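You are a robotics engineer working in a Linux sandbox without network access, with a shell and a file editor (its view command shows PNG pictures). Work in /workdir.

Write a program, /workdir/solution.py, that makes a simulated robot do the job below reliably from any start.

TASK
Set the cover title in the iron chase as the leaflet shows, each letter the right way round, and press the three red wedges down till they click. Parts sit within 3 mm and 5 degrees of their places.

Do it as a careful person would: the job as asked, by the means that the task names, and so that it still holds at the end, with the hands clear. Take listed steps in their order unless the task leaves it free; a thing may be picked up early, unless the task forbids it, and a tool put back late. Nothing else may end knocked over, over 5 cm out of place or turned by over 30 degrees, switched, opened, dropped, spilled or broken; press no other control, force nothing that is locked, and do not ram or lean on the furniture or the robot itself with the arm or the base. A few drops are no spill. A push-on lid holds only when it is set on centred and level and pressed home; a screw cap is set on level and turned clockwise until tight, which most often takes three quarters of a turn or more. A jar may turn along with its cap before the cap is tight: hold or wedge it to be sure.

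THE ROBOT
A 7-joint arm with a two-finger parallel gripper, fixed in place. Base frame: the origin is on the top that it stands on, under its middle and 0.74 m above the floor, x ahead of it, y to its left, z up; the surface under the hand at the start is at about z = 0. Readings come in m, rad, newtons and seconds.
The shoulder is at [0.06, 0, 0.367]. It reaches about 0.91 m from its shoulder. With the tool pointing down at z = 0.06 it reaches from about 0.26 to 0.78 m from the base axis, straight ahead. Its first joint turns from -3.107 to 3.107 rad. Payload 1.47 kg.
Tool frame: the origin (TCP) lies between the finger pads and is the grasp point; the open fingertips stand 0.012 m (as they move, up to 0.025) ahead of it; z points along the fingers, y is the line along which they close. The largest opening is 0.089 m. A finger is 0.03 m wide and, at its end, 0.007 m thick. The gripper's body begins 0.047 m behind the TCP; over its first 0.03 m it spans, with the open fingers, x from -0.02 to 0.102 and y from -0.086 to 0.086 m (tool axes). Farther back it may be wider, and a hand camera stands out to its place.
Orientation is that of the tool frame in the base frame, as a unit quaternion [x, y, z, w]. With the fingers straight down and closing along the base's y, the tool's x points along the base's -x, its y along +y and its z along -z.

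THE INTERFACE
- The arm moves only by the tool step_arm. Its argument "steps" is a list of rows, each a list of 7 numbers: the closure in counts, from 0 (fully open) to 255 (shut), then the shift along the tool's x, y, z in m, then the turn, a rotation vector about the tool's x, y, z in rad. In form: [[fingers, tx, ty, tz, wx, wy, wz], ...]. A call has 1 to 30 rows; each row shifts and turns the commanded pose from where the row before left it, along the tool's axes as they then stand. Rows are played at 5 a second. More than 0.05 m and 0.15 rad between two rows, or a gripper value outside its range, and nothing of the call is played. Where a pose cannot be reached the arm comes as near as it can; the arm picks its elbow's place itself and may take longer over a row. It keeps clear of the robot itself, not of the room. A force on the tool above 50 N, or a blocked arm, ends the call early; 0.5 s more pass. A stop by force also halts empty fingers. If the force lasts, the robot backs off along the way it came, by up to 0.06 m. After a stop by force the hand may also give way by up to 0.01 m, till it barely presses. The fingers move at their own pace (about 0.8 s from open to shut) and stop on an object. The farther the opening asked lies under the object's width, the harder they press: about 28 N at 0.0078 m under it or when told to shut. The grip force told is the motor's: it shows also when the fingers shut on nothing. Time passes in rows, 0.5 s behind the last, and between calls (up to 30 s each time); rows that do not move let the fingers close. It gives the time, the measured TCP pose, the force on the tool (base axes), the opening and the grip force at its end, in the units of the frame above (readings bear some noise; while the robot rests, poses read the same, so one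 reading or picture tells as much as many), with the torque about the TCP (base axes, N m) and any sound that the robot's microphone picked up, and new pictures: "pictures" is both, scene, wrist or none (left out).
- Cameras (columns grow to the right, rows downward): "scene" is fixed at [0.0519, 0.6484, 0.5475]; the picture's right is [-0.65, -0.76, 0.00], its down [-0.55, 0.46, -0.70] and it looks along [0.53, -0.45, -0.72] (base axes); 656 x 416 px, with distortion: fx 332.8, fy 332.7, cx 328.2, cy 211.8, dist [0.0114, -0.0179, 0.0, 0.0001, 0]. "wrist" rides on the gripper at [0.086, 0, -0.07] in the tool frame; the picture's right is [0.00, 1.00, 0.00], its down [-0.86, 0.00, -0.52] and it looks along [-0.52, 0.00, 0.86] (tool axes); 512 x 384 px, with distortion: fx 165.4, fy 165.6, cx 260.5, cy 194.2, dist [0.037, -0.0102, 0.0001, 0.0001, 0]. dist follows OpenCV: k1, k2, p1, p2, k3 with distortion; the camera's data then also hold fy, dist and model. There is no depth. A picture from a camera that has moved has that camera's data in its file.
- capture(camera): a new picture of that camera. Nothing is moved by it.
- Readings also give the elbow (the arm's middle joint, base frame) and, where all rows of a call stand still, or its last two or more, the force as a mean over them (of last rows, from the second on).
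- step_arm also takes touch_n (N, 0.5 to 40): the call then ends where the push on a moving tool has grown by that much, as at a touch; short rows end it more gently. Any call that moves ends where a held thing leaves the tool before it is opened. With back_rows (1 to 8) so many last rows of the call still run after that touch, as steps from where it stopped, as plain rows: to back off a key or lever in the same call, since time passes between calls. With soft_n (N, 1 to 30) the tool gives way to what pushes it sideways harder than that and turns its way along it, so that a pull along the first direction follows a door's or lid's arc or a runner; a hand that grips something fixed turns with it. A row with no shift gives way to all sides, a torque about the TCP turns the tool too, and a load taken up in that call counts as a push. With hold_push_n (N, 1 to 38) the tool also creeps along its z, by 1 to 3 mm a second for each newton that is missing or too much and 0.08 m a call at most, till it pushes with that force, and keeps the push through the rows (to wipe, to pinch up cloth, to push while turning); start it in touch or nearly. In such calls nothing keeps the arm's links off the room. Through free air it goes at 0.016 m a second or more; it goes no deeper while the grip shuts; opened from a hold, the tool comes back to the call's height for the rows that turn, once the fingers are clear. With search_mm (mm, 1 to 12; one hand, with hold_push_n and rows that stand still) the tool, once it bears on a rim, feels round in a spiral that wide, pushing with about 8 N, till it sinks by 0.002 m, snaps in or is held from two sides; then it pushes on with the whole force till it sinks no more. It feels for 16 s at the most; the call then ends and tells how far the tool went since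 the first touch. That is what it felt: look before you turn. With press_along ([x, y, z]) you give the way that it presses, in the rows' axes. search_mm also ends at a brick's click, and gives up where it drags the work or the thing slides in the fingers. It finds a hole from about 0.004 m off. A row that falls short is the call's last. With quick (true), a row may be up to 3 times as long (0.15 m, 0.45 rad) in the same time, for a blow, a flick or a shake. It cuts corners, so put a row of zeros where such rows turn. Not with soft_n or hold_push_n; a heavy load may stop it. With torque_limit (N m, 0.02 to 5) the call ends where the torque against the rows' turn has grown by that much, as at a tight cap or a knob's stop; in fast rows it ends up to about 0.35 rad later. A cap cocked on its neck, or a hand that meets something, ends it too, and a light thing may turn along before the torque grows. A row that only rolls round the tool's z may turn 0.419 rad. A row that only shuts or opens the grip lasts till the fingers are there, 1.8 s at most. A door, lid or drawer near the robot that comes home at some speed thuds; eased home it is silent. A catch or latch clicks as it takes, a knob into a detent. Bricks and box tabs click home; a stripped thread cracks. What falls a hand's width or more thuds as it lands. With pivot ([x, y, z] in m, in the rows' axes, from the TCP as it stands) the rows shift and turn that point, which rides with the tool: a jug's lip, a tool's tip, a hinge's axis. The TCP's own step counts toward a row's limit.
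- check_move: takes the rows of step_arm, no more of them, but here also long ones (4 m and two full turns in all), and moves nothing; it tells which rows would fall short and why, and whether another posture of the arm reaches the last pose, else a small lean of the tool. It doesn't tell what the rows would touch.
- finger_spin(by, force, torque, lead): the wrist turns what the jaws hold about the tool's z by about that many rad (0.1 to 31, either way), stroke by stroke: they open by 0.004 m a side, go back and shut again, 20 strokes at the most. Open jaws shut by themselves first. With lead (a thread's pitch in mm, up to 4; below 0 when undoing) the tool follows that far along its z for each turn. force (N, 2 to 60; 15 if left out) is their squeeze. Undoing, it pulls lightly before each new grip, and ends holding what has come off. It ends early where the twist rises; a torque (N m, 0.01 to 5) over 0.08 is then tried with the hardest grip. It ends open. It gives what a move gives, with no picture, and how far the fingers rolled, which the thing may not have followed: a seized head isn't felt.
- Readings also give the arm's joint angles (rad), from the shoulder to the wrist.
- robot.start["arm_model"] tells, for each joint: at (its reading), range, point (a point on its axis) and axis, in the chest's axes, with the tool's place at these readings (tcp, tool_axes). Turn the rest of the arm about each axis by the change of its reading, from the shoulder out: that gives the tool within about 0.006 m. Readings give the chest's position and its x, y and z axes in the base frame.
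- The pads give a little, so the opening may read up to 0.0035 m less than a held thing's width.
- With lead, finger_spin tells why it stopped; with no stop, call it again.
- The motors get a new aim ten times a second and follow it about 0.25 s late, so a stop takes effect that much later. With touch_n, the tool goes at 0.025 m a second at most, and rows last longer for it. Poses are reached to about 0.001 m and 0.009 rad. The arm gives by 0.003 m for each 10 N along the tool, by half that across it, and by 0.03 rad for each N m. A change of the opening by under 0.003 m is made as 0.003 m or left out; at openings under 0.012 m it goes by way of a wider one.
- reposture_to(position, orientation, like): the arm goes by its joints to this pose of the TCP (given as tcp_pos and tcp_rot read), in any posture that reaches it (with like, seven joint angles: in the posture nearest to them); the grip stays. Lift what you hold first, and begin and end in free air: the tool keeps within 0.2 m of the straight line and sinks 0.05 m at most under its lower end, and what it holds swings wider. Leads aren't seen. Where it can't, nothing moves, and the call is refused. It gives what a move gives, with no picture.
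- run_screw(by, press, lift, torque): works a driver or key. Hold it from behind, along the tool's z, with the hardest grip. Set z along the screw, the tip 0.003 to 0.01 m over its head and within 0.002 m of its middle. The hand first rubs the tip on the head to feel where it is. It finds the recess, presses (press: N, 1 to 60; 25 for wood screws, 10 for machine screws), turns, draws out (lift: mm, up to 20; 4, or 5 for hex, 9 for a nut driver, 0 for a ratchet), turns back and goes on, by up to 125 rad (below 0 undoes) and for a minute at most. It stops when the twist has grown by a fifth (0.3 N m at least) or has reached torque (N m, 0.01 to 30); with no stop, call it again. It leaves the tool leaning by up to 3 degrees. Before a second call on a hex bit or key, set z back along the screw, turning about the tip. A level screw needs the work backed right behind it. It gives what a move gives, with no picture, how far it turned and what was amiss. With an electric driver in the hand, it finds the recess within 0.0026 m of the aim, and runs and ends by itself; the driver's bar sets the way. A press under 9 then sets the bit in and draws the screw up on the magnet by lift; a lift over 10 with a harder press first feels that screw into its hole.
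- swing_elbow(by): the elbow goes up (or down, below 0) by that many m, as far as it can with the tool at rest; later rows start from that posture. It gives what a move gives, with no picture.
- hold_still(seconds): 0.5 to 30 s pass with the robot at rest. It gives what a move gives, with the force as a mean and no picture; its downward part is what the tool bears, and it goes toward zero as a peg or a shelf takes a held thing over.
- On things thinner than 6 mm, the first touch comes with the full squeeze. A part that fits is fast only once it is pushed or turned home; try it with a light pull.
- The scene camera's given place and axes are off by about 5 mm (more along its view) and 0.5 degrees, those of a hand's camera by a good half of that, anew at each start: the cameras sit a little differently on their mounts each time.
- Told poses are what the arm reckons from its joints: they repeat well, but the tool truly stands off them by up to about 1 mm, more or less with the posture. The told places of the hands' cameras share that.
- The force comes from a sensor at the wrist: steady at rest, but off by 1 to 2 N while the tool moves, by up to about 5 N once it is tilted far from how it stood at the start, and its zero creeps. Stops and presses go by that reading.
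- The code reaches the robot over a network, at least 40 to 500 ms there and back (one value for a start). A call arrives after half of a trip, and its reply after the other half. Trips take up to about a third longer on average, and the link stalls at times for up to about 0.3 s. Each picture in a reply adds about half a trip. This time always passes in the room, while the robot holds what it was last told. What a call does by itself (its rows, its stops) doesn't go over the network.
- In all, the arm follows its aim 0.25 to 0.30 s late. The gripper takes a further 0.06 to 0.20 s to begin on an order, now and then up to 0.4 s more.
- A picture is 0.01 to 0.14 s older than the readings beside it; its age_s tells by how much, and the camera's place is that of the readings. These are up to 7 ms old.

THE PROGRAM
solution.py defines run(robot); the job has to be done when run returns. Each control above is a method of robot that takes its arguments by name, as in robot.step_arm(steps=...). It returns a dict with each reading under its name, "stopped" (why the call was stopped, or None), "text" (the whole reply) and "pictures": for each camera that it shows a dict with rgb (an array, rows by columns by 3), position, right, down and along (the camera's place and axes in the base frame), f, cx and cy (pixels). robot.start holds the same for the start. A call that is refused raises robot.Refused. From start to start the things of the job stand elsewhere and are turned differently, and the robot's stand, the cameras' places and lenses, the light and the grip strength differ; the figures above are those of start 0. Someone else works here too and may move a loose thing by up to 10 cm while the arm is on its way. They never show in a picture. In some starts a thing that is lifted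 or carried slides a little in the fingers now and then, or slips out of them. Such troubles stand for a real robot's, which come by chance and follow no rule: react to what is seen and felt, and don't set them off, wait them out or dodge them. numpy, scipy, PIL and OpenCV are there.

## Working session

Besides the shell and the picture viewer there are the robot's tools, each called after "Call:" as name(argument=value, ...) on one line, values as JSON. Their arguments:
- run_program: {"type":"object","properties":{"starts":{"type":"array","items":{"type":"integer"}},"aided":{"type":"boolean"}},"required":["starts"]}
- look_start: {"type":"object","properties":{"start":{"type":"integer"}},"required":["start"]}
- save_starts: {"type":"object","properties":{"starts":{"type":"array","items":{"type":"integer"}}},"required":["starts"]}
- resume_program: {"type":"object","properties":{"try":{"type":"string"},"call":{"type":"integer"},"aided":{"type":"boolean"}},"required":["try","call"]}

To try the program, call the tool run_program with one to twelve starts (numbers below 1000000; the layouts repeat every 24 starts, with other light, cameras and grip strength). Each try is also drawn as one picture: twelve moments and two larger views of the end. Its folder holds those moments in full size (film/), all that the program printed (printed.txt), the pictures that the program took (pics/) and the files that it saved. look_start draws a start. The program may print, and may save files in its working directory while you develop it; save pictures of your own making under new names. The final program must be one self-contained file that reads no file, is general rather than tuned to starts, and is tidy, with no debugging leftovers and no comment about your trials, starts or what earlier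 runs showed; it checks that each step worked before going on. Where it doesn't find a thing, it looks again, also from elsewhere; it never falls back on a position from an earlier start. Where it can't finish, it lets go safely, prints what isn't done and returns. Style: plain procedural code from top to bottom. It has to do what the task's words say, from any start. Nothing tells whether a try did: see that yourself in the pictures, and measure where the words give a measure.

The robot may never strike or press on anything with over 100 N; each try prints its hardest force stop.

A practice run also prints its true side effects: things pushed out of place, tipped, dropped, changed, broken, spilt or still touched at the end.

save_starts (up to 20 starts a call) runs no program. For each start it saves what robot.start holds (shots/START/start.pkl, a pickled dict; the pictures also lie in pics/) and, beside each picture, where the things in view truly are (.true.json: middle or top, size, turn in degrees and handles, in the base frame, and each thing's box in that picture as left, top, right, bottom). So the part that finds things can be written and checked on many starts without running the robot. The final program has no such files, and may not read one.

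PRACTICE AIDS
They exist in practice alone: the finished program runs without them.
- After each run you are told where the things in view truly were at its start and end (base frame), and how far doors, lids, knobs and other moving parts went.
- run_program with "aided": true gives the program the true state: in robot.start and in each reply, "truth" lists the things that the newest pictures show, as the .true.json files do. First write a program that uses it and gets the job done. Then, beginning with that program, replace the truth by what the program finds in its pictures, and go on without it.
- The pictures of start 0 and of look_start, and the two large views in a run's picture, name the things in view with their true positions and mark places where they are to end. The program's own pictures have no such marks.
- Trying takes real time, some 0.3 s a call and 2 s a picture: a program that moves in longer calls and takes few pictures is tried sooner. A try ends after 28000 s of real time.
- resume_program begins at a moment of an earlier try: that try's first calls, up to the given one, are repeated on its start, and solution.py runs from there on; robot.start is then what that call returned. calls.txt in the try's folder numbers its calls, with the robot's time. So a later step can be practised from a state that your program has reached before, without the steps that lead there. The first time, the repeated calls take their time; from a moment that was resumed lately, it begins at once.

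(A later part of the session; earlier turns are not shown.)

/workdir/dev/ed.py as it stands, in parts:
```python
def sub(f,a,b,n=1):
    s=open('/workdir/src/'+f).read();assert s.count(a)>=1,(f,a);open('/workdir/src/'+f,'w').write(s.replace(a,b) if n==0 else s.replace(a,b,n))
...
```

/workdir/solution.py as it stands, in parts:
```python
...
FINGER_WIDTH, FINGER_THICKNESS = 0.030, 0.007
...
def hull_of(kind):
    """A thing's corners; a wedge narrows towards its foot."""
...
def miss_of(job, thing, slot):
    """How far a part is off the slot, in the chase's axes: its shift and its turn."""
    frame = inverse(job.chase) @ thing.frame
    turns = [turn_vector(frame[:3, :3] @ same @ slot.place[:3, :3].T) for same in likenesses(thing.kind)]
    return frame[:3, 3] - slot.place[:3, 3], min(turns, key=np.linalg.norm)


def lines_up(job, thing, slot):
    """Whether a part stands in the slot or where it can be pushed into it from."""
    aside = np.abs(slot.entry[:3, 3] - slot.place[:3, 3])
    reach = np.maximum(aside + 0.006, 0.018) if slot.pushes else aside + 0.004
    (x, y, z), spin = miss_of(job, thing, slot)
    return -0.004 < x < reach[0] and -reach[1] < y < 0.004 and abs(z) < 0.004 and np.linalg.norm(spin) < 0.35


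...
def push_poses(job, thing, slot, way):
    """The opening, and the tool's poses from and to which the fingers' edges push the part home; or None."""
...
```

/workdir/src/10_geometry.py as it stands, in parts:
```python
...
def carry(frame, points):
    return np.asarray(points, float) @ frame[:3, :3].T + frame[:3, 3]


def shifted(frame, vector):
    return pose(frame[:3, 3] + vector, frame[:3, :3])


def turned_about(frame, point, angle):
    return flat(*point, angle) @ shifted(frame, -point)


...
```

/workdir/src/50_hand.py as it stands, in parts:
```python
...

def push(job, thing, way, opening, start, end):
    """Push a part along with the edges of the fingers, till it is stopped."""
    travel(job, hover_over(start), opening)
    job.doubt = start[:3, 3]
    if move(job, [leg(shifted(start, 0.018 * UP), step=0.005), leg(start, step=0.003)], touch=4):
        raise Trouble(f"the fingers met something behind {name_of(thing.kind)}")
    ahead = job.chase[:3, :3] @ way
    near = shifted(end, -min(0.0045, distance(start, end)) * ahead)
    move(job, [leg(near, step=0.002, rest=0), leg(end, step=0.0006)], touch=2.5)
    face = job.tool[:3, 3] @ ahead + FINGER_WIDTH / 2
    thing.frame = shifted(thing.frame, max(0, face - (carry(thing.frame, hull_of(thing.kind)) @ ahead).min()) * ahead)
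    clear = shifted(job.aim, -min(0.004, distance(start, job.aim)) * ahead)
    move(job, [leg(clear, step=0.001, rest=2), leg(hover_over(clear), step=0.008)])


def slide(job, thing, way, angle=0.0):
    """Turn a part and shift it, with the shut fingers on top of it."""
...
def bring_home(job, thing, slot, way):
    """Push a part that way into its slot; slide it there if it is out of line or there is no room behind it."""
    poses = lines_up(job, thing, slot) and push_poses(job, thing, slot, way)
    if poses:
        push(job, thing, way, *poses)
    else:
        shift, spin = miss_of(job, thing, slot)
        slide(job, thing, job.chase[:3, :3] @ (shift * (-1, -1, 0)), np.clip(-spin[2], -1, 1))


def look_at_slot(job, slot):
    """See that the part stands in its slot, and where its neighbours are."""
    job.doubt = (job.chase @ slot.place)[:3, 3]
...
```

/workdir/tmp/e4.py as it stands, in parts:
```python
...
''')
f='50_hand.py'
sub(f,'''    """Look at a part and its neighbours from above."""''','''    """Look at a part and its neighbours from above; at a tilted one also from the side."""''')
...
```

```bash
cd /workdir; cp -r src tmp/src_ctx10a; PYTHONPATH=dev python - <<'EOF'
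from ed import *
sub("50_hand.py", '''def push(job, thing, way, opening, start, end):
    """Push a part along with the edges of the fingers, till it is stopped."""''', '''def push(job, thing, way, angle, opening, start, end):
    """Push a part along with the edges of the fingers till it is stopped, which also turns it square by that angle."""''')
sub("50_hand.py", '''    face = job.tool[:3, 3] @ ahead + FINGER_WIDTH / 2
    thing.frame = shifted(thing.frame, max(0, face - (carry(thing.frame, hull_of(thing.kind)) @ ahead).min()) * ahead)
''', '''    face, square = job.tool[:3, 3] @ ahead + FINGER_WIDTH / 2, turned_about(thing.frame, thing.frame[:3, 3], angle)
    thing.frame = shifted(square, max(0, face - (carry(square, hull_of(thing.kind)) @ ahead).min()) * ahead)
''')
sub("50_hand.py", '''    poses = lines_up(job, thing, slot) and push_poses(job, thing, slot, way)
    if poses:
        push(job, thing, way, *poses)
    else:
        shift, spin = miss_of(job, thing, slot)
        slide(''', '''    shift, spin = miss_of(job, thing, slot)
    poses = lines_up(job, thing, slot) and push_poses(job, thing, slot, way)
    if poses:
        push(job, thing, way, -spin[2], *poses)
    else:
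        slide(''')
EOF
python dev/build.py; awk 'length>120' solution.py | head; wc -l solution.py; grep -n "push" dev/dbg.py; cat src/10_geometry.py src/20_arm.py
```

```text
2142 lines
2142 solution.py
52:for _n in ('survey_again', 'look_round', 'identify', 'stage', 'set_in', 'put_down', 'press', 'recover', 'free_hand', 'inspect', 'check_form', 'push'): _wrap(_n)
68:_wrap('bring_home', quiet=True, after=lambda o, b, j, t, s, w: _log('  pushed to', miss_of(j, t, s)[0] * 1e3, 'force', np.array(_CALLS[-2][2]['contact_force']) @ j.chase[:3, :3]))
81:    for s in job.slots: s.pushes = tuple(LEFTWARDS if p[0] else UPWARDS for p in s.pushes)


# ---------------------------------------------------------------- geometry

def turn(vector):
    return cv2.Rodrigues(np.asarray(vector, float))[0]


def turn_vector(matrix):
    return Rotation.from_matrix(matrix).as_rotvec()


def pose(position=(0, 0, 0), axes=np.eye(3)):
    frame = np.eye(4)
    frame[:3, :3], frame[:3, 3] = axes, position
    return frame


def flat(x, y, z, yaw=0.0):
    return pose((x, y, z), turn((0, 0, yaw)))


def inverse(frame):
    return pose(-frame[:3, :3].T @ frame[:3, 3], frame[:3, :3].T)


def carry(frame, points):
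    return np.asarray(points, float) @ frame[:3, :3].T + frame[:3, 3]


def shifted(frame, vector):
    return pose(frame[:3, 3] + vector, frame[:3, :3])


def turned_about(frame, point, angle):
    return flat(*point, angle) @ shifted(frame, -point)


def wrap(angle):
    return (angle + np.pi) % (2 * np.pi) - np.pi


def yaw_of(vector):
    return np.arctan2(vector[1], vector[0])


def distance(a, b):
    return np.linalg.norm(a[:2, 3] - b[:2, 3])


def bearing(point):
    return yaw_of(point[:2] - SHOULDER)


def radius(point):
    return np.linalg.norm(point[:2] - SHOULDER)


def tool_axes(heading, lean=(0, 0, 0)):
    """Fingers down and the camera's side towards the heading, then leant over."""
    return turn(lean) @ turn((0, 0, heading)) @ FINGERS_DOWN


def swing(source, target):
    """The shortest turn, as a vector, that brings one direction onto another."""
    axis = np.cross(source, target)
    sine = np.linalg.norm(axis)
    return axis * np.arctan2(sine, np.dot(source, target)) / max(sine, 1e-9)


def heading_and_lean(frame):
    lean = swing(-UP, frame[:3, 2])
    return yaw_of(turn(-lean) @ frame[:3, 0]), lean


def lattice(low, high, spacing):
    """Points on the faces of a box."""
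    ticks = [np.linspace(a, b, int(np.ceil(abs(b - a) / spacing)) + 1) for a, b in zip(low, high)]
    points = np.stack(np.meshgrid(*ticks), -1).reshape(-1, 3)
    return points[(np.isclose(points, low) | np.isclose(points, high)).any(1)]


def gap_to_box(points, frame, size):
    """Signed distance of each point from a box."""
    over = np.abs(carry(inverse(frame), points)) - np.asarray(size) / 2
    return np.linalg.norm(np.maximum(over, 0), axis=-1) + np.minimum(over.max(-1), 0)


# ---------------------------------------------------------------- what the arm can reach

def tip_length(opening):
    return np.interp(opening, *TIP_BY_OPENING)


def forward(model, angles):
    """The tool's pose, the joints' axes and a point on each of them."""
    axes, points, frame = [], [], pose(model.chest)
    for axis, point, change in zip(model.axis, model.point, angles - model.at):
        axes.append(frame[:3, :3] @ axis)
        points.append(carry(frame, point))
        spin = turn(axis * change)
        frame = frame @ pose(point - spin @ point, spin)
    return frame @ model.tool, np.array(axes), np.array(points)


def posture(model, goal, bend=3.12, twist=WRIST_TURN):
    """Joint angles that reach the pose with the elbow up and no more bend in it or twist in the wrist, or None."""
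    position = goal[:3, 3]
    out = np.clip(radius(position - 0.25 * goal[:3, 2]), 0.2, 0.7)
    angles = np.array([bearing(position), 2.2 * out - 0.5, 0, 3.6 - 3.3 * out, 0, 0.7,
                       wrap(bearing(position) - heading_and_lean(goal)[0])])
    ease = np.array([1, 1, 0.15, 1, 1, 1, 1])
    for _ in range(25):
        frame, axes, points = forward(model, angles)
        error = np.r_[position - frame[:3, 3], 0.3 * turn_vector(goal[:3, :3] @ frame[:3, :3].T)]
        if np.linalg.norm(error) < 0.5 * MM:
            roomy = 0.62 < angles[3] < bend and max(abs(angles[4]) + 0.6, abs(angles[6])) < twist and angles[5] > -0.5
            return angles if roomy else None
        jacobian = np.r_[np.cross(axes, frame[:3, 3] - points).T, 0.3 * axes.T] * ease
        step = ease * (jacobian.T @ np.linalg.solve(jacobian @ jacobian.T + 1e-4 * np.eye(6), error))
        angles = np.clip(angles + step / max(1, np.abs(step).max() / 0.4), *model.limits)
    return None


def finger_boxes(opening):
    """One finger from its tip to its root, as boxes in the tool's frame."""
    tip, inner, side = tip_length(opening), opening / 2, FINGER_WIDTH / 2
    return (((-side, inner, tip - 0.026), (side, inner + FINGER_THICKNESS, tip)),
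            ((-0.009, inner, tip - 0.026), (0.009, inner + 0.013, tip - 0.0075)),
            ((-side, inner, tip - 0.05), (side, inner + 0.02, tip - 0.03)),
            ((-side, min(inner, 0.025), tip - 0.10), (side, inner + 0.042, tip - 0.055)))


@lru_cache(None)
def hand_points(opening):
    """Points on the fingertips and on the rest of the hand, in the tool's frame."""
    pieces = [lattice(*box, spacing) for box, spacing in zip(finger_boxes(opening), (0.004, 0.005, 0.01, 0.015))]
    finger, links = np.concatenate(pieces[:2]), np.concatenate(pieces[2:])
    body = np.r_[lattice((-0.022, -0.055, -0.085), (0.022, 0.055, -0.042), 0.015),
                 lattice((-0.038, -0.045, -0.15), (0.06, 0.045, -0.085), 0.025),
                 lattice((-0.042, -0.042, -0.28), (0.042, 0.042, -0.15), 0.03),
                 lattice((0.06, -0.025, -0.11), (0.103, 0.025, -0.047), 0.012)]
    mirror = [1, -1, 1]
    return np.r_[finger, finger * mirror], np.r_[links, links * mirror, body]


def fixtures(job):
    """The robot's stand, the leaflet and the walls, as boxes."""
    sheet = job.leaflet @ pose(axes=turn((LEAFLET_SLOPE, 0, 0))) @ pose((0, LEAFLET[1] / 2, -0.03))
    return [(pose(middle), np.array(size)) for middle, size in STAND] + [(sheet, np.r_[LEAFLET, 0.06])] \
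        + [(job.mat @ pose(middle), np.array(size)) for middle, size in WALLS]


def obstacles(job, left_out=None):
    """The mat, the chase and the parts that lie about, as boxes."""
    boxes = [(job.mat, MAT * (1, 1, 2))]
    if job.chase is not None:
        boxes += chase_walls(job) + [(shifted(job.chase, -BED[2] / 2 * UP), CHASE - BED[2] * UP)]
    return boxes + [box_of(thing) for thing in job.things if thing is not left_out and thing is not job.held]


def room_round(points, margins, boxes):
    """The least distance of the points from the boxes, less their margins."""
    room = 0.02
    for frame, size in boxes:
        near = (np.abs(points - frame[:3, 3]) < np.abs(frame[:3, :3]) @ size / 2 + 0.025).all(1)
        if near.any():
            room = min(room, (gap_to_box(points[near], frame, size) - margins[near]).min())
    return room


def clearance(job, tool, opening, boxes=(), load=()):
    """Room round the hand and its load: the hand's body needs more of it than the fingertips."""
    fingers, body = hand_points(round(opening, 3))
    points = carry(tool, np.r_[np.reshape(load, (-1, 3)), fingers, body])
    margins = np.r_[np.zeros(len(points) - len(body)), np.full(len(body), 0.004)]
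    return min((points[:, 2] - margins).min(), room_round(points, margins, boxes),
               room_round(points, margins + 0.002, fixtures(job)))


def load_of(job):
    """Points on the part in the hand, in the tool's frame."""
    if job.held is None:
        return ()
    return carry(inverse(job.hold), lattice(-size_of(job.held.kind) / 2, size_of(job.held.kind) / 2, 0.005))


# ---------------------------------------------------------------- moving

def tool_pose(reply):
    return pose(reply["tcp_pos"], Rotation.from_quat(reply["tcp_rot"]).as_matrix())


def between(start, goal, step):
    """Poses on the straight way from start to goal."""
    shift, spin = goal[:3, 3] - start[:3, 3], turn_vector(goal[:3, :3] @ start[:3, :3].T)
    count = int(max(1, np.ceil(np.linalg.norm(shift) / step), np.ceil(np.linalg.norm(spin) / 0.1)))
    return [pose(start[:3, 3] + shift * t, turn(spin * t) @ start[:3, :3]) for t in np.arange(1, count + 1) / count]


def leg(goal, opening=None, step=0.045, rest=1):
    """A straight move, its longest row and the still rows behind it."""
    return Record(goal=goal, opening=opening, step=step, rest=rest)


def rows_for(job, legs):
    rows, poses, frame, opening = [], [], job.aim, job.opening
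    for piece in legs:
        opening = opening if piece.opening is None else piece.opening
        for following in between(frame, piece.goal, piece.step) + [piece.goal] * piece.rest:
            change = inverse(frame) @ following
            closure = np.clip(255 * (1 - opening / WIDE), 0, 255)
            rows.append([float(v) for v in (closure, *change[:3, 3], *turn_vector(change[:3, :3]))])
            poses.append((following, opening))
            frame = following
    return rows, poses


def take_reply(job, reply, aim):
    """Note a reply, and keep the commanded pose in step with the measured one."""
    job.reply, job.tool = reply, tool_pose(reply)
    job.clicks += "snap" in str(reply.get("heard")) or "click" in str(reply.get("heard"))
    if job.held is not None:
        job.held.frame = job.tool @ inverse(job.hold)
    error = job.tool[:3, 3] - aim[:3, 3]
    twist = turn_vector(job.tool[:3, :3] @ aim[:3, :3].T)
    if np.linalg.norm(reply["contact_force"]) > 4:
        job.aim = aim
    else:
        share = 1.0 if np.linalg.norm(error) > 1.5 * MM else 0.4
        lag = 1.0 if np.linalg.norm(twist) > 0.015 else 0.4
        job.aim = pose(aim[:3, 3] + share * error, turn(lag * twist) @ aim[:3, :3])


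def move(job, legs, picture=False, touch=None, bear=None):
    """Play the legs. With touch, stop at that force and tell whether it came to that; with bear, press down with it."""
    rows, poses = rows_for(job, legs)
    guard = {} if touch is None else {"touch_n": touch}
    if bear is not None:
        guard.update(hold_push_n=bear, press_along=(-job.aim[2, :3]).tolist())
    for begin in range(0, len(rows), 30):
        end = min(begin + 30, len(rows))
        wanted = "wrist" if picture and end == len(rows) else "none"
        reply = job.robot.step_arm(steps=rows[begin:end], pictures=wanted, **guard)
        aim, job.opening = poses[end - 1]
        short = "out of reach" in reply["text"]
        take_reply(job, reply, tool_pose(reply) if reply["stopped"] or short or bear else aim)
        if touch is not None and "force" in (reply["stopped"] or ""):
            return True
        if reply["stopped"] or short:
            raise Trouble(reply["stopped"] or "a pose is out of reach")
    return False


def set_fingers(job, opening, picture=False):
    row = [float(np.clip(255 * (1 - opening / WIDE), 0, 255)), 0, 0, 0, 0, 0, 0]
    reply = job.robot.step_arm(steps=[row] * (1 + (opening != job.opening)), pictures="wrist" if picture else "none")
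    job.opening = opening
    take_reply(job, reply, job.aim)


def roomier(job, frame, draw, lift):
    """The pose, lifted and drawn away from the robot's stand and the walls."""
    inward = carry(job.mat, [np.clip(carry(inverse(job.mat), frame[:3, 3])[0], -0.3, 0.3), 0, 0])
    inward[:2] += (inward[:2] - SHOULDER) * max(0, 0.33 / radius(inward) - 1)
    way = (inward - frame[:3, 3]) * [1, 1, 0]
    return shifted(frame, way * min(1, draw / max(np.linalg.norm(way), MM)) + lift * UP)


def arc(start, goal):
    """Poses round the robot from start to goal; the wrist goes the way that its joint allows."""
    ends = [np.r_[bearing(frame[:3, 3]), radius(frame[:3, 3]), frame[2, 3], lean,
                  np.clip(wrap(bearing(frame[:3, 3]) - heading), -WRIST_TURN, WRIST_TURN)]
            for frame in (start, goal) for heading, lean in [heading_and_lean(frame)]]
    return [pose((*(SHOULDER + out * np.array([np.cos(angle), np.sin(angle)])), z), tool_axes(angle - wrist, lean))
            for angle, out, z, *lean, wrist in np.linspace(*ends, 5)]


def sweep_of(model, start, end):
    """The tool's poses as the joints go evenly from one posture to another."""
    count = int(np.linalg.norm((end - start) * (20, 20, 20, 16, 10, 10, 6))) + 3
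    return [forward(model, angles)[0] for angles in np.linspace(start, end, count)]


def route(job, goal):
    """Stops, with their joint angles, by which the hand gets to the goal through free air; None if there are none."""
    boxes, load, opening = obstacles(job) + [(pose(), CLUTTER)], load_of(job), job.reply["opening"]
    least = min(0.008, *(clearance(job, frame, opening, boxes, load) - 2 * MM for frame in (job.aim, goal)))

    def is_free(start, end):
        path = sweep_of(job.model, start, end)
        points = np.array([frame[:3, 3] for frame in path])
        return np.linalg.norm(points - np.linspace(points[0], points[-1], len(path)), axis=1).max() < 0.16 \
            and points[:, 2].min() > points[[0, -1], 2].min() - 0.035 \
            and all(clearance(job, frame, opening, boxes, load) > least for frame in path[1:-1])

    for draw, lift in ((0, 0.03), (0.06, 0.05), (0.06, 0), (0, 0.10), (0.12, 0.10), (0.06, 0.16)):
        frames = arc(*(roomier(job, frame, draw, lift) for frame in (job.aim, goal))) + [goal]
        ahead = [(frame, posture(job.model, frame, 3.15, 3.0)) for frame in frames]
        if ahead[-1][1] is None:
            raise Trouble("a pose is out of reach")
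        ahead, stops = [stop for stop in ahead if stop[1] is not None], [(job.aim, np.array(job.reply["joint angles"]))]
        while ahead:
            index = next((i for i in range(len(ahead))[::-1] if is_free(stops[-1][1], ahead[i][1])), None)
            if index is None:
                break
            stops.append(ahead[index])
            ahead = ahead[index + 1:]
        if not ahead:
            return stops[1:]
    return None


def travel(job, goal, opening=None, picture=False):
    """Go to a pose above the things on the bench. The arm goes by its joints, and so keeps its elbow up."""
    opening = job.opening if opening is None else opening
    if opening < job.opening:
        set_fingers(job, opening)
    stops = route(job, goal)
    for _ in range(3):
        if stops is None:
            move(job, [leg(roomier(job, job.aim, 0.04, 0.05), step=0.015)])
            stops = route(job, goal)
    if stops is None:
        raise Trouble("there is no free way for the hand")
    for frame, angles in stops:
        try:
            reply = job.robot.reposture_to(position=frame[:3, 3].tolist(), like=angles.tolist(),
                                           orientation=Rotation.from_matrix(frame[:3, :3]).as_quat().tolist())
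        except job.robot.Refused:
            path = sweep_of(job.model, np.array(job.reply["joint angles"]), angles)
            move(job, [leg(passing, step=0.02, rest=0) for passing in path[1:-1]] + [leg(frame, step=0.02)])
            continue
        take_reply(job, reply, tool_pose(reply) if reply["stopped"] else frame)
        if reply["stopped"]:
            raise Trouble(reply["stopped"])
    if picture or opening != job.opening:
        set_fingers(job, opening, picture)


def rise(job):
    """Straight up to where the hand and its load are over all things."""
    points = np.r_[np.reshape(load_of(job), (-1, 3)), hand_points(round(job.reply["opening"], 3))[0]]
    lack = 0.05 - carry(job.aim, points)[:, 2].min()
    if lack > MM:
        move(job, [leg(shifted(job.aim, lack * UP), step=0.008)])


def viewpoint(job, target, height, ahead, heading=None, firm=0.02):
    """A free pose whose camera is that high, with the target that far ahead of the fingers."""
    if heading is None:
        heading = heading_and_lean(job.aim)[0]
    outward = np.r_[(target[:2] - SHOULDER) / radius(target), 0]
    options = product(np.linspace(-np.pi, np.pi, 17)[1:], (0, 0.25, -0.25, -0.5), (0, -0.03, 0.03, -0.06, -0.1),
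                      (0, 0.04, 0.08))
    for swerve, lean, slide, extra in sorted(options, key=lambda o: firm * abs(o[0]) + 0.15 * abs(o[1])
                                            + abs(o[2]) + 1.1 * o[3]):
        axes = tool_axes(heading + swerve, lean * np.cross(outward, UP))
        depth = (height + extra - target[2] + (axes @ ((ahead + slide, 0, 0) - CAMERA))[2]) / -axes[2, 2]
        tool = pose(target - axes @ (ahead + slide, 0, depth), axes)
        lowest = carry(tool, np.concatenate(hand_points(WIDE)))[:, 2].min()
        if ahead + slide < 0.115 and lowest > 0.045 and clearance(job, tool, WIDE, obstacles(job)) > 0.01 \
                and posture(job.model, tool, bend=2.9) is not None:
            return tool
    raise Trouble("no place to look from")
```

Call:
run_program(starts=[229,231,232,233,236,238,239,243])

```text
start 229: the program crashed; ended at 1555 s after 644 calls; force stops 0; side effects: none; picture: runs/043_start229/film.png
truly, at the start (base frame, m): iron chase middle [0.325, 0.247, 0.014], turned -162.0 degrees; letter n block middle [0.377, 0.597, 0.018], turned -144.0 degrees; letter e block middle [0.203, 0.388, 0.018], turned -84.0 degrees; letter d block middle [0.212, 0.624, 0.018], turned 117.0 degrees; letter r block middle [0.129, 0.643, 0.011], turned 173.0 degrees; letter a block middle [0.457, 0.391, 0.018], turned 12.0 degrees; letter g block middle [0.199, 0.484, 0.018], turned -111.0 degrees; flower block middle [0.346, 0.398, 0.018], turned -20.0 degrees; letter y block middle [0.193, 0.73, 0.018], turned -157.0 degrees; letter r block middle [0.455, 0.706, 0.018], turned 147.0 degrees; letter a block middle [0.337, 0.518, 0.018], turned 27.0 degrees; letter i block middle [0.27, 0.471, 0.018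], turned 5.0 degrees; letter d block middle [0.143, 0.363, 0.015], turned 54.0 degrees; flower block middle [0.169, 0.565, 0.018], turned -49.0 degrees; long bar middle [0.467, -0.01, 0.015], turned -114.0 degrees; long bar middle [0.307, -0.037, 0.015], turned 7.0 degrees
truly, at the end (base frame, m): iron chase middle [0.326, 0.247, 0.014], turned -162.0 degrees; letter n block middle [0.403, 0.242, 0.021], turned -162.0 degrees; letter e block middle [0.384, 0.235, 0.021], turned -162.0 degrees; letter d block middle [0.302, 0.249, 0.021], turned -162.0 degrees; letter r block middle [0.356, 0.266, 0.021], turned -162.0 degrees; letter a block middle [0.322, 0.215, 0.021], turned -162.0 degrees; letter g block middle [0.301, 0.208, 0.021], turned -162.0 degrees; flower block middle [0.394, 0.279, 0.021], turned 18.0 degrees; letter y block middle [0.377, 0.273, 0.021], turned -162.0 degrees; letter r block middle [0.344, 0.222, 0.021], turned -162.0 degrees; letter a block middle [0.335, 0.259, 0.021], turned -162.0 degrees; letter i block middle [0.318, 0.254, 0.021], turned 18.0 degrees; letter d block middle [0.364, 0.229, 0.021], turned -162.0 degrees; flower block middle [0.285, 0.243, 0.021], turned -162.0 degrees; long bar middle [0.332, 0.283, 0.018], turned 18.0 degrees; long bar middle [0.358, 0.203, 0.018], turned 18.0 degrees
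Traceback (most recent call last):
  File "solution.py", line 2133, in run
    set_form(job)
    ~~~~~~~~^^^^^
  File "solution.py", line 2099, in set_form
    advance(job, slot)
    ~~~~~~~^^^^^^^^^^^
  File "solution.py", line 2023, in advance
    bring_home(job, thing, slot, push_due(job, thing, slot))
    ~~~~~~~~~~^^^^^^^^^^^^^^^^^^^^^^^^^^^^^^^^^^^^^^^^^^^^^^
  File "solution.py", line 1937, in bring_home
    poses = lines_up(job, thing, slot) and push_poses(job, thing, slot, way)
                                           ~~~~~~~~~~^^^^^^^^^^^^^^^^^^^^^^^
  File "solution.py", line 1701, in push_poses
    ahead = job.chase[:3, :3] @ way
            ~~~~~~~~~~~~~~~~~~^~~~~
ValueError: matmul: Input operand 1 does not have enough dimensions (has 0, gufunc core with signature (n?,k),(k,m?)->(n?,m?) requires 1)

start 231: the program ran to its end; ended at 1566 s after 655 calls; force stops 0; side effects: none; picture: runs/043_start231/film.png
truly, at the start (base frame, m): iron chase middle [0.3, 0.19, 0.014], turned -90.0 degrees; letter n block middle [0.191, 0.291, 0.018], turned 7.0 degrees; letter e block middle [0.437, 0.144, 0.018], turned 148.0 degrees; letter d block middle [0.229, 0.485, 0.018], turned 120.0 degrees; letter r block middle [0.415, 0.364, 0.018], turned 174.0 degrees; letter a block middle [0.449, 0.241, 0.018], turned 141.0 degrees; letter g block middle [0.132, 0.519, 0.011], turned 178.0 degrees; flower block middle [0.3, 0.449, 0.018], turned -4.0 degrees; letter y block middle [0.247, 0.61, 0.018], turned 153.0 degrees; letter r block middle [0.144, 0.434, 0.015], turned -37.0 degrees; letter a block middle [0.423, 0.46, 0.018], turned -165.0 degrees; letter i block middle [0.295, 0.326, 0.018], turned -147.0 degrees; letter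 d block middle [0.147, 0.588, 0.016], turned 139.0 degrees; flower block middle [0.37, 0.493, 0.018], turned -162.0 degrees; long bar middle [0.426, -0.278, 0.008], turned 176.0 degrees; long bar middle [0.145, 0.249, 0.009], turned 90.0 degrees
truly, at the end (base frame, m): iron chase middle [0.3, 0.19, 0.014], turned -90.0 degrees; letter n block middle [0.329, 0.262, 0.021], turned 90.0 degrees; letter e block middle [0.329, 0.242, 0.021], turned -90.0 degrees; letter d block middle [0.329, 0.221, 0.021], turned -90.0 degrees; letter r block middle [0.329, 0.2, 0.021], turned -90.0 degrees; letter a block middle [0.329, 0.177, 0.021], turned -90.0 degrees; letter g block middle [0.329, 0.155, 0.021], turned -90.0 degrees; flower block middle [0.291, 0.265, 0.021], turned 90.0 degrees; letter y block middle [0.291, 0.247, 0.021], turned -90.0 degrees; letter r block middle [0.291, 0.225, 0.021], turned -90.0 degrees; letter a block middle [0.291, 0.203, 0.021], turned -90.0 degrees; letter i block middle [0.291, 0.185, 0.021], turned -90.0 degrees; letter d block middle [0.291, 0.168, 0.021], turned -90.0 degrees; flower block middle [0.291, 0.151, 0.021], turned -90.0 degrees; long bar middle [0.269, 0.208, 0.018], turned 90.0 degrees; long bar middle [0.352, 0.208, 0.018], turned 90.0 degrees
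The title is set and the wedges have clicked.

start 232: the program ran to its end; ended at 1812 s after 722 calls; force stops 0; side effects: none; picture: runs/043_start232/film.png
truly, at the start (base frame, m): iron chase middle [0.383, 0.057, 0.014], turned -87.0 degrees; letter n block middle [0.205, 0.116, 0.018], turned 106.0 degrees; letter e block middle [0.369, 0.289, 0.018], turned 142.0 degrees; letter r block middle [0.261, 0.255, 0.018], turned 30.0 degrees; letter a block middle [0.18, 0.335, 0.018], turned 156.0 degrees; letter g block middle [0.234, 0.381, 0.018], turned -122.0 degrees; flower block middle [0.144, 0.427, 0.018], turned -165.0 degrees; letter y block middle [0.223, 0.489, 0.012], turned 57.0 degrees; letter r block middle [0.163, 0.139, 0.018], turned -73.0 degrees; letter a block middle [0.067, 0.395, 0.018], turned 60.0 degrees; letter i block middle [0.173, 0.047, 0.018], turned -12.0 degrees; letter d block middle [0.231, 0.292, 0.018], turned -139.0 degrees; flower block middle [0.19, -0.001, 0.007], turned -40.0 degrees; long bar middle [0.535, -0.035, 0.015], turned -137.0 degrees; long bar middle [0.487, -0.148, 0.015], turned -27.0 degrees; thin strip middle [0.755, -0.067, 0.015], turned 171.0 degrees
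truly, at the end (base frame, m): iron chase middle [0.383, 0.058, 0.014], turned -87.0 degrees; letter n block middle [0.408, 0.131, 0.021], turned 93.0 degrees; letter e block middle [0.409, 0.111, 0.021], turned -87.0 degrees; letter d block middle [0.375, 0.035, 0.021], turned -87.0 degrees; letter r block middle [0.411, 0.069, 0.021], turned -87.0 degrees; letter a block middle [0.412, 0.046, 0.021], turned -87.0 degrees; letter g block middle [0.413, 0.024, 0.021], turned -87.0 degrees; flower block middle [0.37, 0.132, 0.021], turned -87.0 degrees; letter y block middle [0.371, 0.114, 0.021], turned -87.0 degrees; letter r block middle [0.372, 0.092, 0.021], turned -87.0 degrees; letter a block middle [0.373, 0.07, 0.021], turned -87.0 degrees; letter i block middle [0.374, 0.052, 0.021], turned 93.0 degrees; letter d block middle [0.41, 0.09, 0.021], turned -87.0 degrees; flower block middle [0.376, 0.018, 0.021], turned 93.0 degrees; long bar middle [0.433, 0.078, 0.018], turned -87.0 degrees; long bar middle [0.35, 0.074, 0.018], turned -87.0 degrees
The title is set and the wedges have clicked.

start 233: the program ran to its end; ended at 1817 s after 822 calls; force stops 0; side effects: none; picture: runs/043_start233/film.png
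truly, at the start (base frame, m): iron chase middle [0.378, 0.083, 0.014], turned -35.0 degrees; letter n block middle [0.675, 0.309, 0.018], turned 171.0 degrees; letter e block middle [0.607, -0.027, 0.018], turned -22.0 degrees; letter d block middle [0.495, -0.116, 0.018], turned -26.0 degrees; letter r block middle [0.556, 0.25, 0.018], turned 81.0 degrees; letter a block middle [0.608, 0.402, 0.017], turned 79.0 degrees; letter g block middle [0.793, 0.186, 0.018], turned -8.0 degrees; flower block middle [0.7, 0.08, 0.018], turned 132.0 degrees; letter y block middle [0.398, -0.129, 0.018], turned -121.0 degrees; letter r block middle [0.458, 0.185, 0.018], turned -162.0 degrees; letter a block middle [0.545, -0.055, 0.018], turned 64.0 degrees; letter i block middle [0.764, 0.062, 0.006], turned -73.0 degrees; letter d block middle [0.686, 0.194, 0.018], turned 118.0 degrees; flower block middle [0.723, 0.039, 0.016], turned 73.0 degrees; long bar middle [0.304, -0.381, 0.008], turned 45.0 degrees; long bar middle [0.262, -0.221, 0.015], turned 24.0 degrees
truly, at the end (base frame, m): iron chase middle [0.378, 0.083, 0.014], turned -35.0 degrees; letter n block middle [0.336, 0.148, 0.021], turned 145.0 degrees; letter e block middle [0.352, 0.137, 0.021], turned -35.0 degrees; letter d block middle [0.369, 0.125, 0.021], turned -35.0 degrees; letter r block middle [0.344, 0.096, 0.021], turned -35.0 degrees; letter a block middle [0.363, 0.083, 0.021], turned -35.0 degrees; letter g block middle [0.424, 0.086, 0.021], turned -35.0 degrees; flower block middle [0.311, 0.119, 0.021], turned 145.0 degrees; letter y block middle [0.326, 0.108, 0.021], turned -35.0 degrees; letter r block middle [0.387, 0.112, 0.021], turned -35.0 degrees; letter a block middle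 [0.405, 0.099, 0.021], turned -35.0 degrees; letter i block middle [0.377, 0.073, 0.021], turned -35.0 degrees; letter d block middle [0.391, 0.063, 0.021], turned -35.0 degrees; flower block middle [0.405, 0.053, 0.021], turned -35.0 degrees; long bar middle [0.345, 0.067, 0.018], turned -35.0 degrees; long bar middle [0.393, 0.135, 0.018], turned -35.0 degrees
The title is set and the wedges have clicked.

start 236: the program ran to its end; ended at 1596 s after 620 calls; force stops 0; side effects: none; picture: runs/043_start236/film.png
truly, at the start (base frame, m): iron chase middle [0.3, 0.29, 0.014], turned -90.0 degrees; letter n block middle [0.156, 0.626, 0.018], turned 69.0 degrees; letter e block middle [0.168, 0.327, 0.018], turned 18.0 degrees; letter d block middle [0.412, 0.456, 0.018], turned -175.0 degrees; letter r block middle [0.344, 0.511, 0.018], turned -12.0 degrees; letter a block middle [0.459, 0.291, 0.018], turned -69.0 degrees; letter g block middle [0.33, 0.629, 0.018], turned -173.0 degrees; flower block middle [0.431, 0.203, 0.018], turned -116.0 degrees; letter y block middle [0.415, 0.597, 0.018], turned 62.0 degrees; letter r block middle [0.278, 0.471, 0.018], turned 62.0 degrees; letter a block middle [0.145, 0.438, 0.015], turned 121.0 degrees; letter i block middle [0.43, 0.403, 0.018], turned 127.0 degrees; letter d block middle [0.139, 0.526, 0.012], turned -5.0 degrees; flower block middle [0.197, 0.443, 0.018], turned -111.0 degrees; long bar middle [0.386, -0.024, 0.015], turned 172.0 degrees; long bar middle [0.31, 0.07, 0.015], turned -92.0 degrees
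truly, at the end (base frame, m): iron chase middle [0.301, 0.291, 0.014], turned -90.0 degrees; letter n block middle [0.33, 0.363, 0.021], turned 90.0 degrees; letter e block middle [0.329, 0.342, 0.021], turned -90.0 degrees; letter d block middle [0.329, 0.322, 0.021], turned -90.0 degrees; letter r block middle [0.291, 0.326, 0.021], turned -90.0 degrees; letter a block middle [0.329, 0.278, 0.021], turned -90.0 degrees; letter g block middle [0.329, 0.255, 0.021], turned -90.0 degrees; flower block middle [0.292, 0.366, 0.021], turned -90.0 degrees; letter y block middle [0.291, 0.348, 0.021], turned -90.0 degrees; letter r block middle [0.329, 0.3, 0.021], turned -90.0 degrees; letter a block middle [0.291, 0.303, 0.021], turned -90.0 degrees; letter i block middle [0.291, 0.286, 0.021], turned 90.0 degrees; letter d block middle [0.291, 0.269, 0.021], turned -90.0 degrees; flower block middle [0.291, 0.251, 0.021], turned -90.0 degrees; long bar middle [0.269, 0.309, 0.018], turned -90.0 degrees; long bar middle [0.352, 0.308, 0.018], turned -90.0 degrees
The title is set and the wedges have clicked.

start 238: the program ran to its end; ended at 1667 s after 690 calls; force stops 1, the hardest at 77 N; side effects: none; picture: runs/043_start238/film.png
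truly, at the start (base frame, m): iron chase middle [0.239, 0.342, 0.014], turned -11.0 degrees; letter n block middle [0.297, 0.5, 0.018], turned -11.0 degrees; letter e block middle [0.168, 0.69, 0.018], turned 105.0 degrees; letter d block middle [0.436, 0.215, 0.018], turned -18.0 degrees; letter r block middle [0.438, 0.713, 0.018], turned 130.0 degrees; letter a block middle [0.219, 0.699, 0.018], turned -99.0 degrees; letter g block middle [0.267, 0.549, 0.018], turned -81.0 degrees; flower block middle [0.464, 0.398, 0.018], turned -109.0 degrees; letter y block middle [0.149, 0.561, 0.016], turned -28.0 degrees; letter r block middle [0.431, 0.524, 0.018], turned 174.0 degrees; letter a block middle [0.271, 0.711, 0.018], turned 78.0 degrees; letter i block middle [0.135, 0.613, 0.006], turned 167.0 degrees; letter d block middle [0.355, 0.545, 0.018], turned -24.0 degrees; flower block middle [0.232, 0.205, 0.018], turned -161.0 degrees; long bar middle [0.34, 0.06, 0.015], turned -54.0 degrees; long bar middle [0.198, 0.116, 0.015], turned 93.0 degrees
truly, at the end (base frame, m): iron chase middle [0.24, 0.342, 0.014], turned -10.0 degrees; letter n block middle [0.174, 0.383, 0.021], turned -10.0 degrees; letter e block middle [0.194, 0.379, 0.021], turned -10.0 degrees; letter d block middle [0.26, 0.329, 0.021], turned -10.0 degrees; letter r block middle [0.204, 0.339, 0.021], turned -10.0 degrees; letter a block middle [0.258, 0.368, 0.021], turned -10.0 degrees; letter g block middle [0.28, 0.364, 0.021], turned -10.0 degrees; flower block middle [0.278, 0.326, 0.021], turned 170.0 degrees; letter y block middle [0.182, 0.343, 0.021], turned -10.0 degrees; letter r block middle [0.236, 0.372, 0.021], turned -10.0 degrees; letter a block middle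 [0.226, 0.335, 0.021], turned -10.0 degrees; letter i block middle [0.243, 0.332, 0.021], turned 170.0 degrees; letter d block middle [0.214, 0.376, 0.021], turned -10.0 degrees; flower block middle [0.165, 0.346, 0.021], turned 170.0 degrees; long bar middle [0.217, 0.314, 0.018], turned -10.0 degrees; long bar middle [0.232, 0.395, 0.018], turned -10.0 degrees
The title is set and the wedges have clicked.

start 239: the program ran to its end; ended at 1556 s after 703 calls; force stops 0; side effects: none; picture: runs/043_start239/film.png
truly, at the start (base frame, m): iron chase middle [0.3, 0.34, 0.014], turned -90.0 degrees; letter n block middle [0.434, 0.336, 0.018], turned 52.0 degrees; letter e block middle [0.167, 0.554, 0.018], turned 17.0 degrees; letter d block middle [0.424, 0.622, 0.018], turned 32.0 degrees; letter r block middle [0.379, 0.764, 0.018], turned 16.0 degrees; letter a block middle [0.264, 0.547, 0.018], turned 131.0 degrees; letter g block middle [0.325, 0.742, 0.018], turned 144.0 degrees; flower block middle [0.161, 0.639, 0.018], turned 122.0 degrees; letter y block middle [0.16, 0.684, 0.018], turned -68.0 degrees; letter r block middle [0.306, 0.692, 0.018], turned 70.0 degrees; letter a block middle [0.432, 0.503, 0.018], turned 59.0 degrees; letter i block middle [0.146, 0.752, 0.015], turned 56.0 degrees; letter d block middle [0.464, 0.422, 0.018], turned -97.0 degrees; flower block middle [0.292, 0.214, 0.018], turned 120.0 degrees; long bar middle [0.41, 0.178, 0.015], turned -95.0 degrees; long bar middle [0.149, 0.351, 0.015], turned -152.0 degrees
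truly, at the end (base frame, m): iron chase middle [0.301, 0.341, 0.014], turned -90.0 degrees; letter n block middle [0.33, 0.413, 0.021], turned 90.0 degrees; letter e block middle [0.33, 0.393, 0.021], turned -90.0 degrees; letter d block middle [0.291, 0.319, 0.021], turned -90.0 degrees; letter r block middle [0.292, 0.376, 0.021], turned -90.0 degrees; letter a block middle [0.291, 0.353, 0.021], turned -90.0 degrees; letter g block middle [0.329, 0.305, 0.021], turned -90.0 degrees; flower block middle [0.291, 0.301, 0.021], turned 90.0 degrees; letter y block middle [0.292, 0.398, 0.021], turned -90.0 degrees; letter r block middle [0.329, 0.35, 0.021], turned -90.0 degrees; letter a block middle [0.329, 0.328, 0.021], turned -90.0 degrees; letter i block middle [0.291, 0.336, 0.021], turned 90.0 degrees; letter d block middle [0.33, 0.372, 0.021], turned -90.0 degrees; flower block middle [0.292, 0.416, 0.021], turned 90.0 degrees; long bar middle [0.269, 0.359, 0.018], turned -90.0 degrees; long bar middle [0.352, 0.358, 0.018], turned -90.0 degrees
The title is set and the wedges have clicked.

start 243: the program ran to its end; ended at 1517 s after 707 calls; force stops 0; side effects: none; picture: runs/043_start243/film.png
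truly, at the start (base frame, m): iron chase middle [0.286, 0.302, 0.014], turned -89.0 degrees; letter n block middle [0.347, 0.469, 0.018], turned 98.0 degrees; letter e block middle [0.479, 0.562, 0.015], turned -69.0 degrees; letter d block middle [0.319, 0.545, 0.018], turned -143.0 degrees; letter r block middle [0.261, 0.506, 0.018], turned -81.0 degrees; letter a block middle [0.154, 0.749, 0.018], turned 17.0 degrees; letter g block middle [0.244, 0.446, 0.018], turned 83.0 degrees; flower block middle [0.34, 0.183, 0.018], turned 102.0 degrees; letter y block middle [0.252, 0.742, 0.018], turned -41.0 degrees; letter r block middle [0.199, 0.485, 0.018], turned 106.0 degrees; letter a block middle [0.447, 0.374, 0.018], turned -179.0 degrees; letter i block middle [0.377, 0.712, 0.018], turned -47.0 degrees; letter d block middle [0.217, 0.672, 0.018], turned -44.0 degrees; flower block middle [0.166, 0.358, 0.018], turned -90.0 degrees; long bar middle [0.416, 0.148, 0.015], turned 70.0 degrees; long bar middle [0.396, 0.034, 0.015], turned -20.0 degrees
truly, at the end (base frame, m): iron chase middle [0.286, 0.303, 0.014], turned -89.0 degrees; letter n block middle [0.314, 0.375, 0.021], turned 91.0 degrees; letter e block middle [0.314, 0.355, 0.021], turned -89.0 degrees; letter d block middle [0.315, 0.334, 0.021], turned -89.0 degrees; letter r block middle [0.276, 0.337, 0.021], turned -89.0 degrees; letter a block middle [0.277, 0.315, 0.021], turned -89.0 degrees; letter g block middle [0.316, 0.268, 0.021], turned -89.0 degrees; flower block middle [0.276, 0.377, 0.021], turned 91.0 degrees; letter y block middle [0.276, 0.359, 0.021], turned -89.0 degrees; letter r block middle [0.315, 0.313, 0.021], turned -89.0 degrees; letter a block middle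 [0.315, 0.29, 0.021], turned -89.0 degrees; letter i block middle [0.277, 0.297, 0.021], turned -89.0 degrees; letter d block middle [0.277, 0.281, 0.021], turned -89.0 degrees; flower block middle [0.278, 0.263, 0.021], turned -89.0 degrees; long bar middle [0.337, 0.321, 0.018], turned 91.0 degrees; long bar middle [0.254, 0.32, 0.018], turned 91.0 degrees
The title is set and the wedges have clicked.
```

```bash
cd /workdir; ls runs/043_start238 runs/043_start238/pics | head -30; grep -n -i "force\|stop" runs/043_start238/calls.txt | grep -v "touch" | head -20; head -5 runs/043_start238/calls.txt | cut -c1-300
```

```text
runs/043_start238:
calls.txt
film
film.png
pics
printed.txt
solution.py

runs/043_start238/pics:
000_scene.json
000_scene.png
000_wrist.json
000_wrist.png
003_wrist.json
003_wrist.png
005_wrist.json
005_wrist.png
008_wrist.json
008_wrist.png
010_wrist.json
010_wrist.png
013_wrist.json
013_wrist.png
015_wrist.json
015_wrist.png
018_wrist.json
018_wrist.png
020_wrist.json
020_wrist.png
023_wrist.json
1 5.6 s reposture_to
2 6.6 s step_arm
3 8.4 s reposture_to
4 9.4 s step_arm
5 11.6 s reposture_to
```

```bash
cd /workdir; tail -32 runs/043_start229/calls.txt | cut -c1-220
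```

```text
612 1489.3 s reposture_to
613 1490.7 s reposture_to
614 1492.3 s step_arm
615 1495.2 s reposture_to
616 1496.2 s step_arm
617 1499.1 s reposture_to
618 1500.0 s step_arm
619 1502.8 s reposture_to
620 1503.8 s step_arm
621 1505.8 s reposture_to
622 1506.8 s step_arm
623 1508.6 s step_arm
624 1513.7 s reposture_to
625 1514.6 s step_arm
626 1519.0 s step_arm
627 1521.1 s step_arm
628 1523.7 s step_arm
629 1526.2 s reposture_to
630 1527.2 s step_arm
631 1531.9 s step_arm
632 1533.6 s step_arm
633 1535.4 s step_arm
634 1538.0 s reposture_to
635 1539.8 s step_arm
636 1542.5 s reposture_to
637 1543.5 s step_arm
638 1546.3 s reposture_to
639 1547.3 s step_arm
640 1550.1 s reposture_to
641 1551.1 s step_arm
642 1553.9 s reposture_to
643 1554.9 s step_arm
```

```bash
cd /workdir; grep -v "step_arm$\|reposture_to$" runs/043_start238/calls.txt | cut -c1-200; echo; grep -v "step_arm$\|reposture_to$" runs/043_start229/calls.txt | cut -c1-200; cat dev/dbg.py; cat dev/exp7.py
```

```text
83 209.0 s hold_still
99 246.9 s hold_still
128 319.6 s hold_still

238 579.5 s hold_still
import pickle, time, traceback, copy
_LOG = open('log.txt', 'w', buffering=1); _J = [None]; _CALLS = []; _SNAP = {}; _T0 = time.time(); _DEPTH = [0]
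np.set_printoptions(precision=1, suppress=True, linewidth=200, floatmode='fixed')
def _log(*a):
    j = _J[0]
    _LOG.write('%4d %6.1f %s%s\n' % (len(_CALLS), j.reply['time_s'] if j else 0, ' ' * _DEPTH[0], ' '.join(str(x) for x in a)))
class _Robot:
    def __init__(s, r): s.r = r; s.start = r.start; s.Refused = r.Refused
    def __getattr__(s, n):
        f = getattr(s.r, n)
        def g(**k):
            try: out = f(**k)
            except s.Refused as e:
                _log('  ! REFUSED', n, str(e)[:260].replace('\n', ' '), 'from', np.round(_J[0].reply['joint angles'], 2).tolist(), 'like', np.round(k.get('like', []), 2).tolist(), np.round(k.get('position', []), 3).tolist()); raise
            slim = {**out, 'pictures': {c: {a: b for a, b in p.items() if a != 'rgb'} for c, p in out.get('pictures', {}).items()}}
            _CALLS.append((n, k, slim))
            if out.get('stopped') or out.get('heard') or 'out of reach' in out['text']:
                extra = [l for l in out['text'].split('\n') if 'out of reach' in l]
                _log('  !', n, (out.get('stopped') or '')[:90], out.get('heard') or '', np.array(out['contact_force']), *extra)
            if n not in ("step_arm", "reposture_to", "capture"): _log('  .', n, np.round(out['joint angles'], 2).tolist())
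            return out
        return g
def _desc(x):
    if isinstance(x, Record) and hasattr(x, 'kind'):
        return '<%s>' % x.kind if not hasattr(x, 'frame') else '[%s %s%s m%.2f r%.2f]' % (x.kind, x.frame[:3, 3] * 1e3, ' up%s' % x.frame[2, :3] if x.frame[2, 2] < 0.99 else '', getattr(x, 'match', 0), getattr(x, 'read', 0))
    return ''
def _wrap(name, after=None, before=None, quiet=False):
    f = globals()[name]
    def g(*a, **k):
        if not quiet: _log(name, *[d for d in map(_desc, a) if d])
        b = before(*a, **k) if before else None
        _DEPTH[0] += 1
        try: out = f(*a, **k)
        except Trouble as e:
            if not getattr(e, 'seen', 0): e.seen = 1; _log('TROUBLE in', name, ':', e); _TR.append(str(e))
            raise
        finally: _DEPTH[0] -= 1
        if after: after(out, b, *a, **k)
        return out
    globals()[name] = g
_TR = []
def _snap(job, *a):
    _SNAP[len(_CALLS)] = pickle.dumps(Record(**{k: v for k, v in vars(job).items() if k not in ('robot', 'reply')}).__dict__)
def _rel(a, b):
    d = inverse(a) @ b; return '%s %s' % (d[:3, 3] * 1e3, np.degrees(turn_vector(d[:3, :3])))
def _ang(j, t, s): return np.degrees(np.linalg.norm(miss_of(j, t, s)[1]))
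def _state(job):
    return ' '.join('%s%s' % (s.kind[:2], np.r_[miss_of(job, t, s)[0][:2] * 1e3, _ang(job, t, s)]) for s in job.slots for t in [part_in(job, s)] if t)
def _slotlog(out, b, job, slot):
    t = part_in(job, slot)
    _log('  -> miss', *((miss_of(job, t, slot)[0] * 1e3, '%.1f deg' % _ang(job, t, slot)) if t else ('NONE',)), 'things', len(job.things))
for _n in ('survey_again', 'look_round', 'identify', 'stage', 'set_in', 'put_down', 'press', 'recover', 'free_hand', 'inspect', 'check_form', 'push'): _wrap(_n)
for _n in ('pick', 'travel', 'check_hold'): _wrap(_n, quiet=True)
_wrap('forget')
_wrap('set_down_here')
_wrap('read_form', quiet=True, after=lambda o, b, j, v: _log('form', ' '.join('%s%s' % (s.kind[:2], (np.r_[miss_of(j, part_in(j, s), s)[0][:2] * 1e3, _ang(j, part_in(j, s), s)] if part_in(j, s) else 'OUT') if g else 'UNSEEN') for s, g in o if not g or not part_in(j, s) or np.linalg.norm(miss_of(j, part_in(j, s), s)[0]) > 0.0015 or len(v) > 2), '(%d)' % len(o)))
_wrap('advance', before=_snap)
_wrap('press', before=_snap, quiet=True)
_wrap('survey', after=lambda o, b, job: _log('mount', _rel(np.eye(4), job.mount), 'missing', unaccounted(job, STOCK), len(job.things)))
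_wrap('scan', quiet=True, before=lambda job, *a, **k: (len(job.things), unaccounted(job, STOCK)), after=lambda o, b, job, *a, **k: _log('scan for', b[1] if b[0] else '', 'found', *[_desc(t) for t in job.things[b[0]:] if b[0]]))
_wrap('refresh', quiet=True, before=lambda j, v, t: t.frame, after=lambda o, b, j, v, t: _log('refresh', _rel(b, t.frame)))
_wrap('measure_hold', quiet=True, before=lambda j, v: j.held.frame, after=lambda o, b, j, v: _log('in hand', (j.held.frame[:3, 3] - b[:3, 3]) @ j.tool[:3, :3] * 1e3, np.degrees(turn_vector(j.held.frame[:3, :3] @ b[:3, :3].T) @ j.tool[:3, :3])))
_wrap('follow_chase', quiet=True, before=lambda j, v: j.chase, after=lambda o, b, j, v: _log('chase', _rel(b, j.chase), 'match %.2f' % chase_match(j, v, j.chase)[1]))
_wrap('take', quiet=True, after=lambda o, b, j, t, g: _log('took: opening %.1f width %.1f q %s' % (j.reply['opening'] * 1e3, g.width * 1e3, np.array(j.reply['joint angles']))))
_wrap('lower', quiet=True, after=lambda o, b, j, g: _log('lowered: off', (j.tool[:3, 3] - g[:3, 3]) @ j.chase[:3, :3] * 1e3, np.degrees(turn_vector(j.tool[:3, :3] @ g[:3, :3].T)), 'q', np.array(j.reply['joint angles'])))
_wrap('slide', before=lambda j, t, w, a=0: _log('  by', w @ j.chase[:3, :3] * 1e3, '%.0f deg' % np.degrees(a)))
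_wrap('scan_chase', quiet=True, before=lambda job, *a: (len(job.things), time.process_time(), unaccounted(job, STOCK)), after=lambda o, b, job, *a: b[2] and _log('scan_chase for', b[2], '%.0fs found' % (time.process_time() - b[1]), *[_desc(t) for t in job.things[b[0]:]]))
_wrap('bring_home', quiet=True, after=lambda o, b, j, t, s, w: _log('  pushed to', miss_of(j, t, s)[0] * 1e3, 'force', np.array(_CALLS[-2][2]['contact_force']) @ j.chase[:3, :3]))
_wrap('look_at_slot', quiet=True, after=_slotlog)
_begin, _run, _survey = begin, run, survey
def begin(robot):
    job = _J[0] = _begin(robot)
    return job
RESUME = None
def survey(job):
    if RESUME is None: return _survey(job)
    state = pickle.loads(pickle.load(open('/workdir/runs/%s/dbg.pkl' % RESUME[0], 'rb'))['snap'][RESUME[1]])
    state.pop('model'); vars(job).update(state)
    for s in job.slots: s.tries = 0
    for s, n in zip(job.slots, job.slots[1:] + [Record(begun=False)]): s.hemmed = n.begun and s.kind not in WEDGES
    for s in job.slots: s.pushes = tuple(LEFTWARDS if p[0] else UPWARDS for p in s.pushes)
def run(robot):
    try: _run(_Robot(robot))
    except Exception: _log(traceback.format_exc()); print(traceback.format_exc()[-700:])
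    finally:
        job = _J[0]
        if job.chase is not None: _log('END', _state(job), [s.clicked for s in job.slots[-3:]])
        print('cpu %.0f mem %d' % (time.process_time(), __import__('resource').getrusage(0).ru_maxrss / 1e3), 'real %.0f s, sim %.0f s, troubles %d' % (time.time() - _T0, job.reply['time_s'], len(_TR)))
        pickle.dump({'calls': _CALLS, 'snap': _SNAP}, open('dbg.pkl', 'wb'))
RESUME=('039_start200', 461)
_survey7 = survey
def survey(job):
    _survey7(job)
    sb = [s for s in job.slots if s.kind == 'side bar'][0]
    job.things.append(Record(kind='side bar', frame=job.chase @ shifted(sb.place, (0.005, 0.002, 0)), read=0, examined=False))
    job.doubt = (job.chase @ sb.place)[:3, 3]
    recover(job)
```

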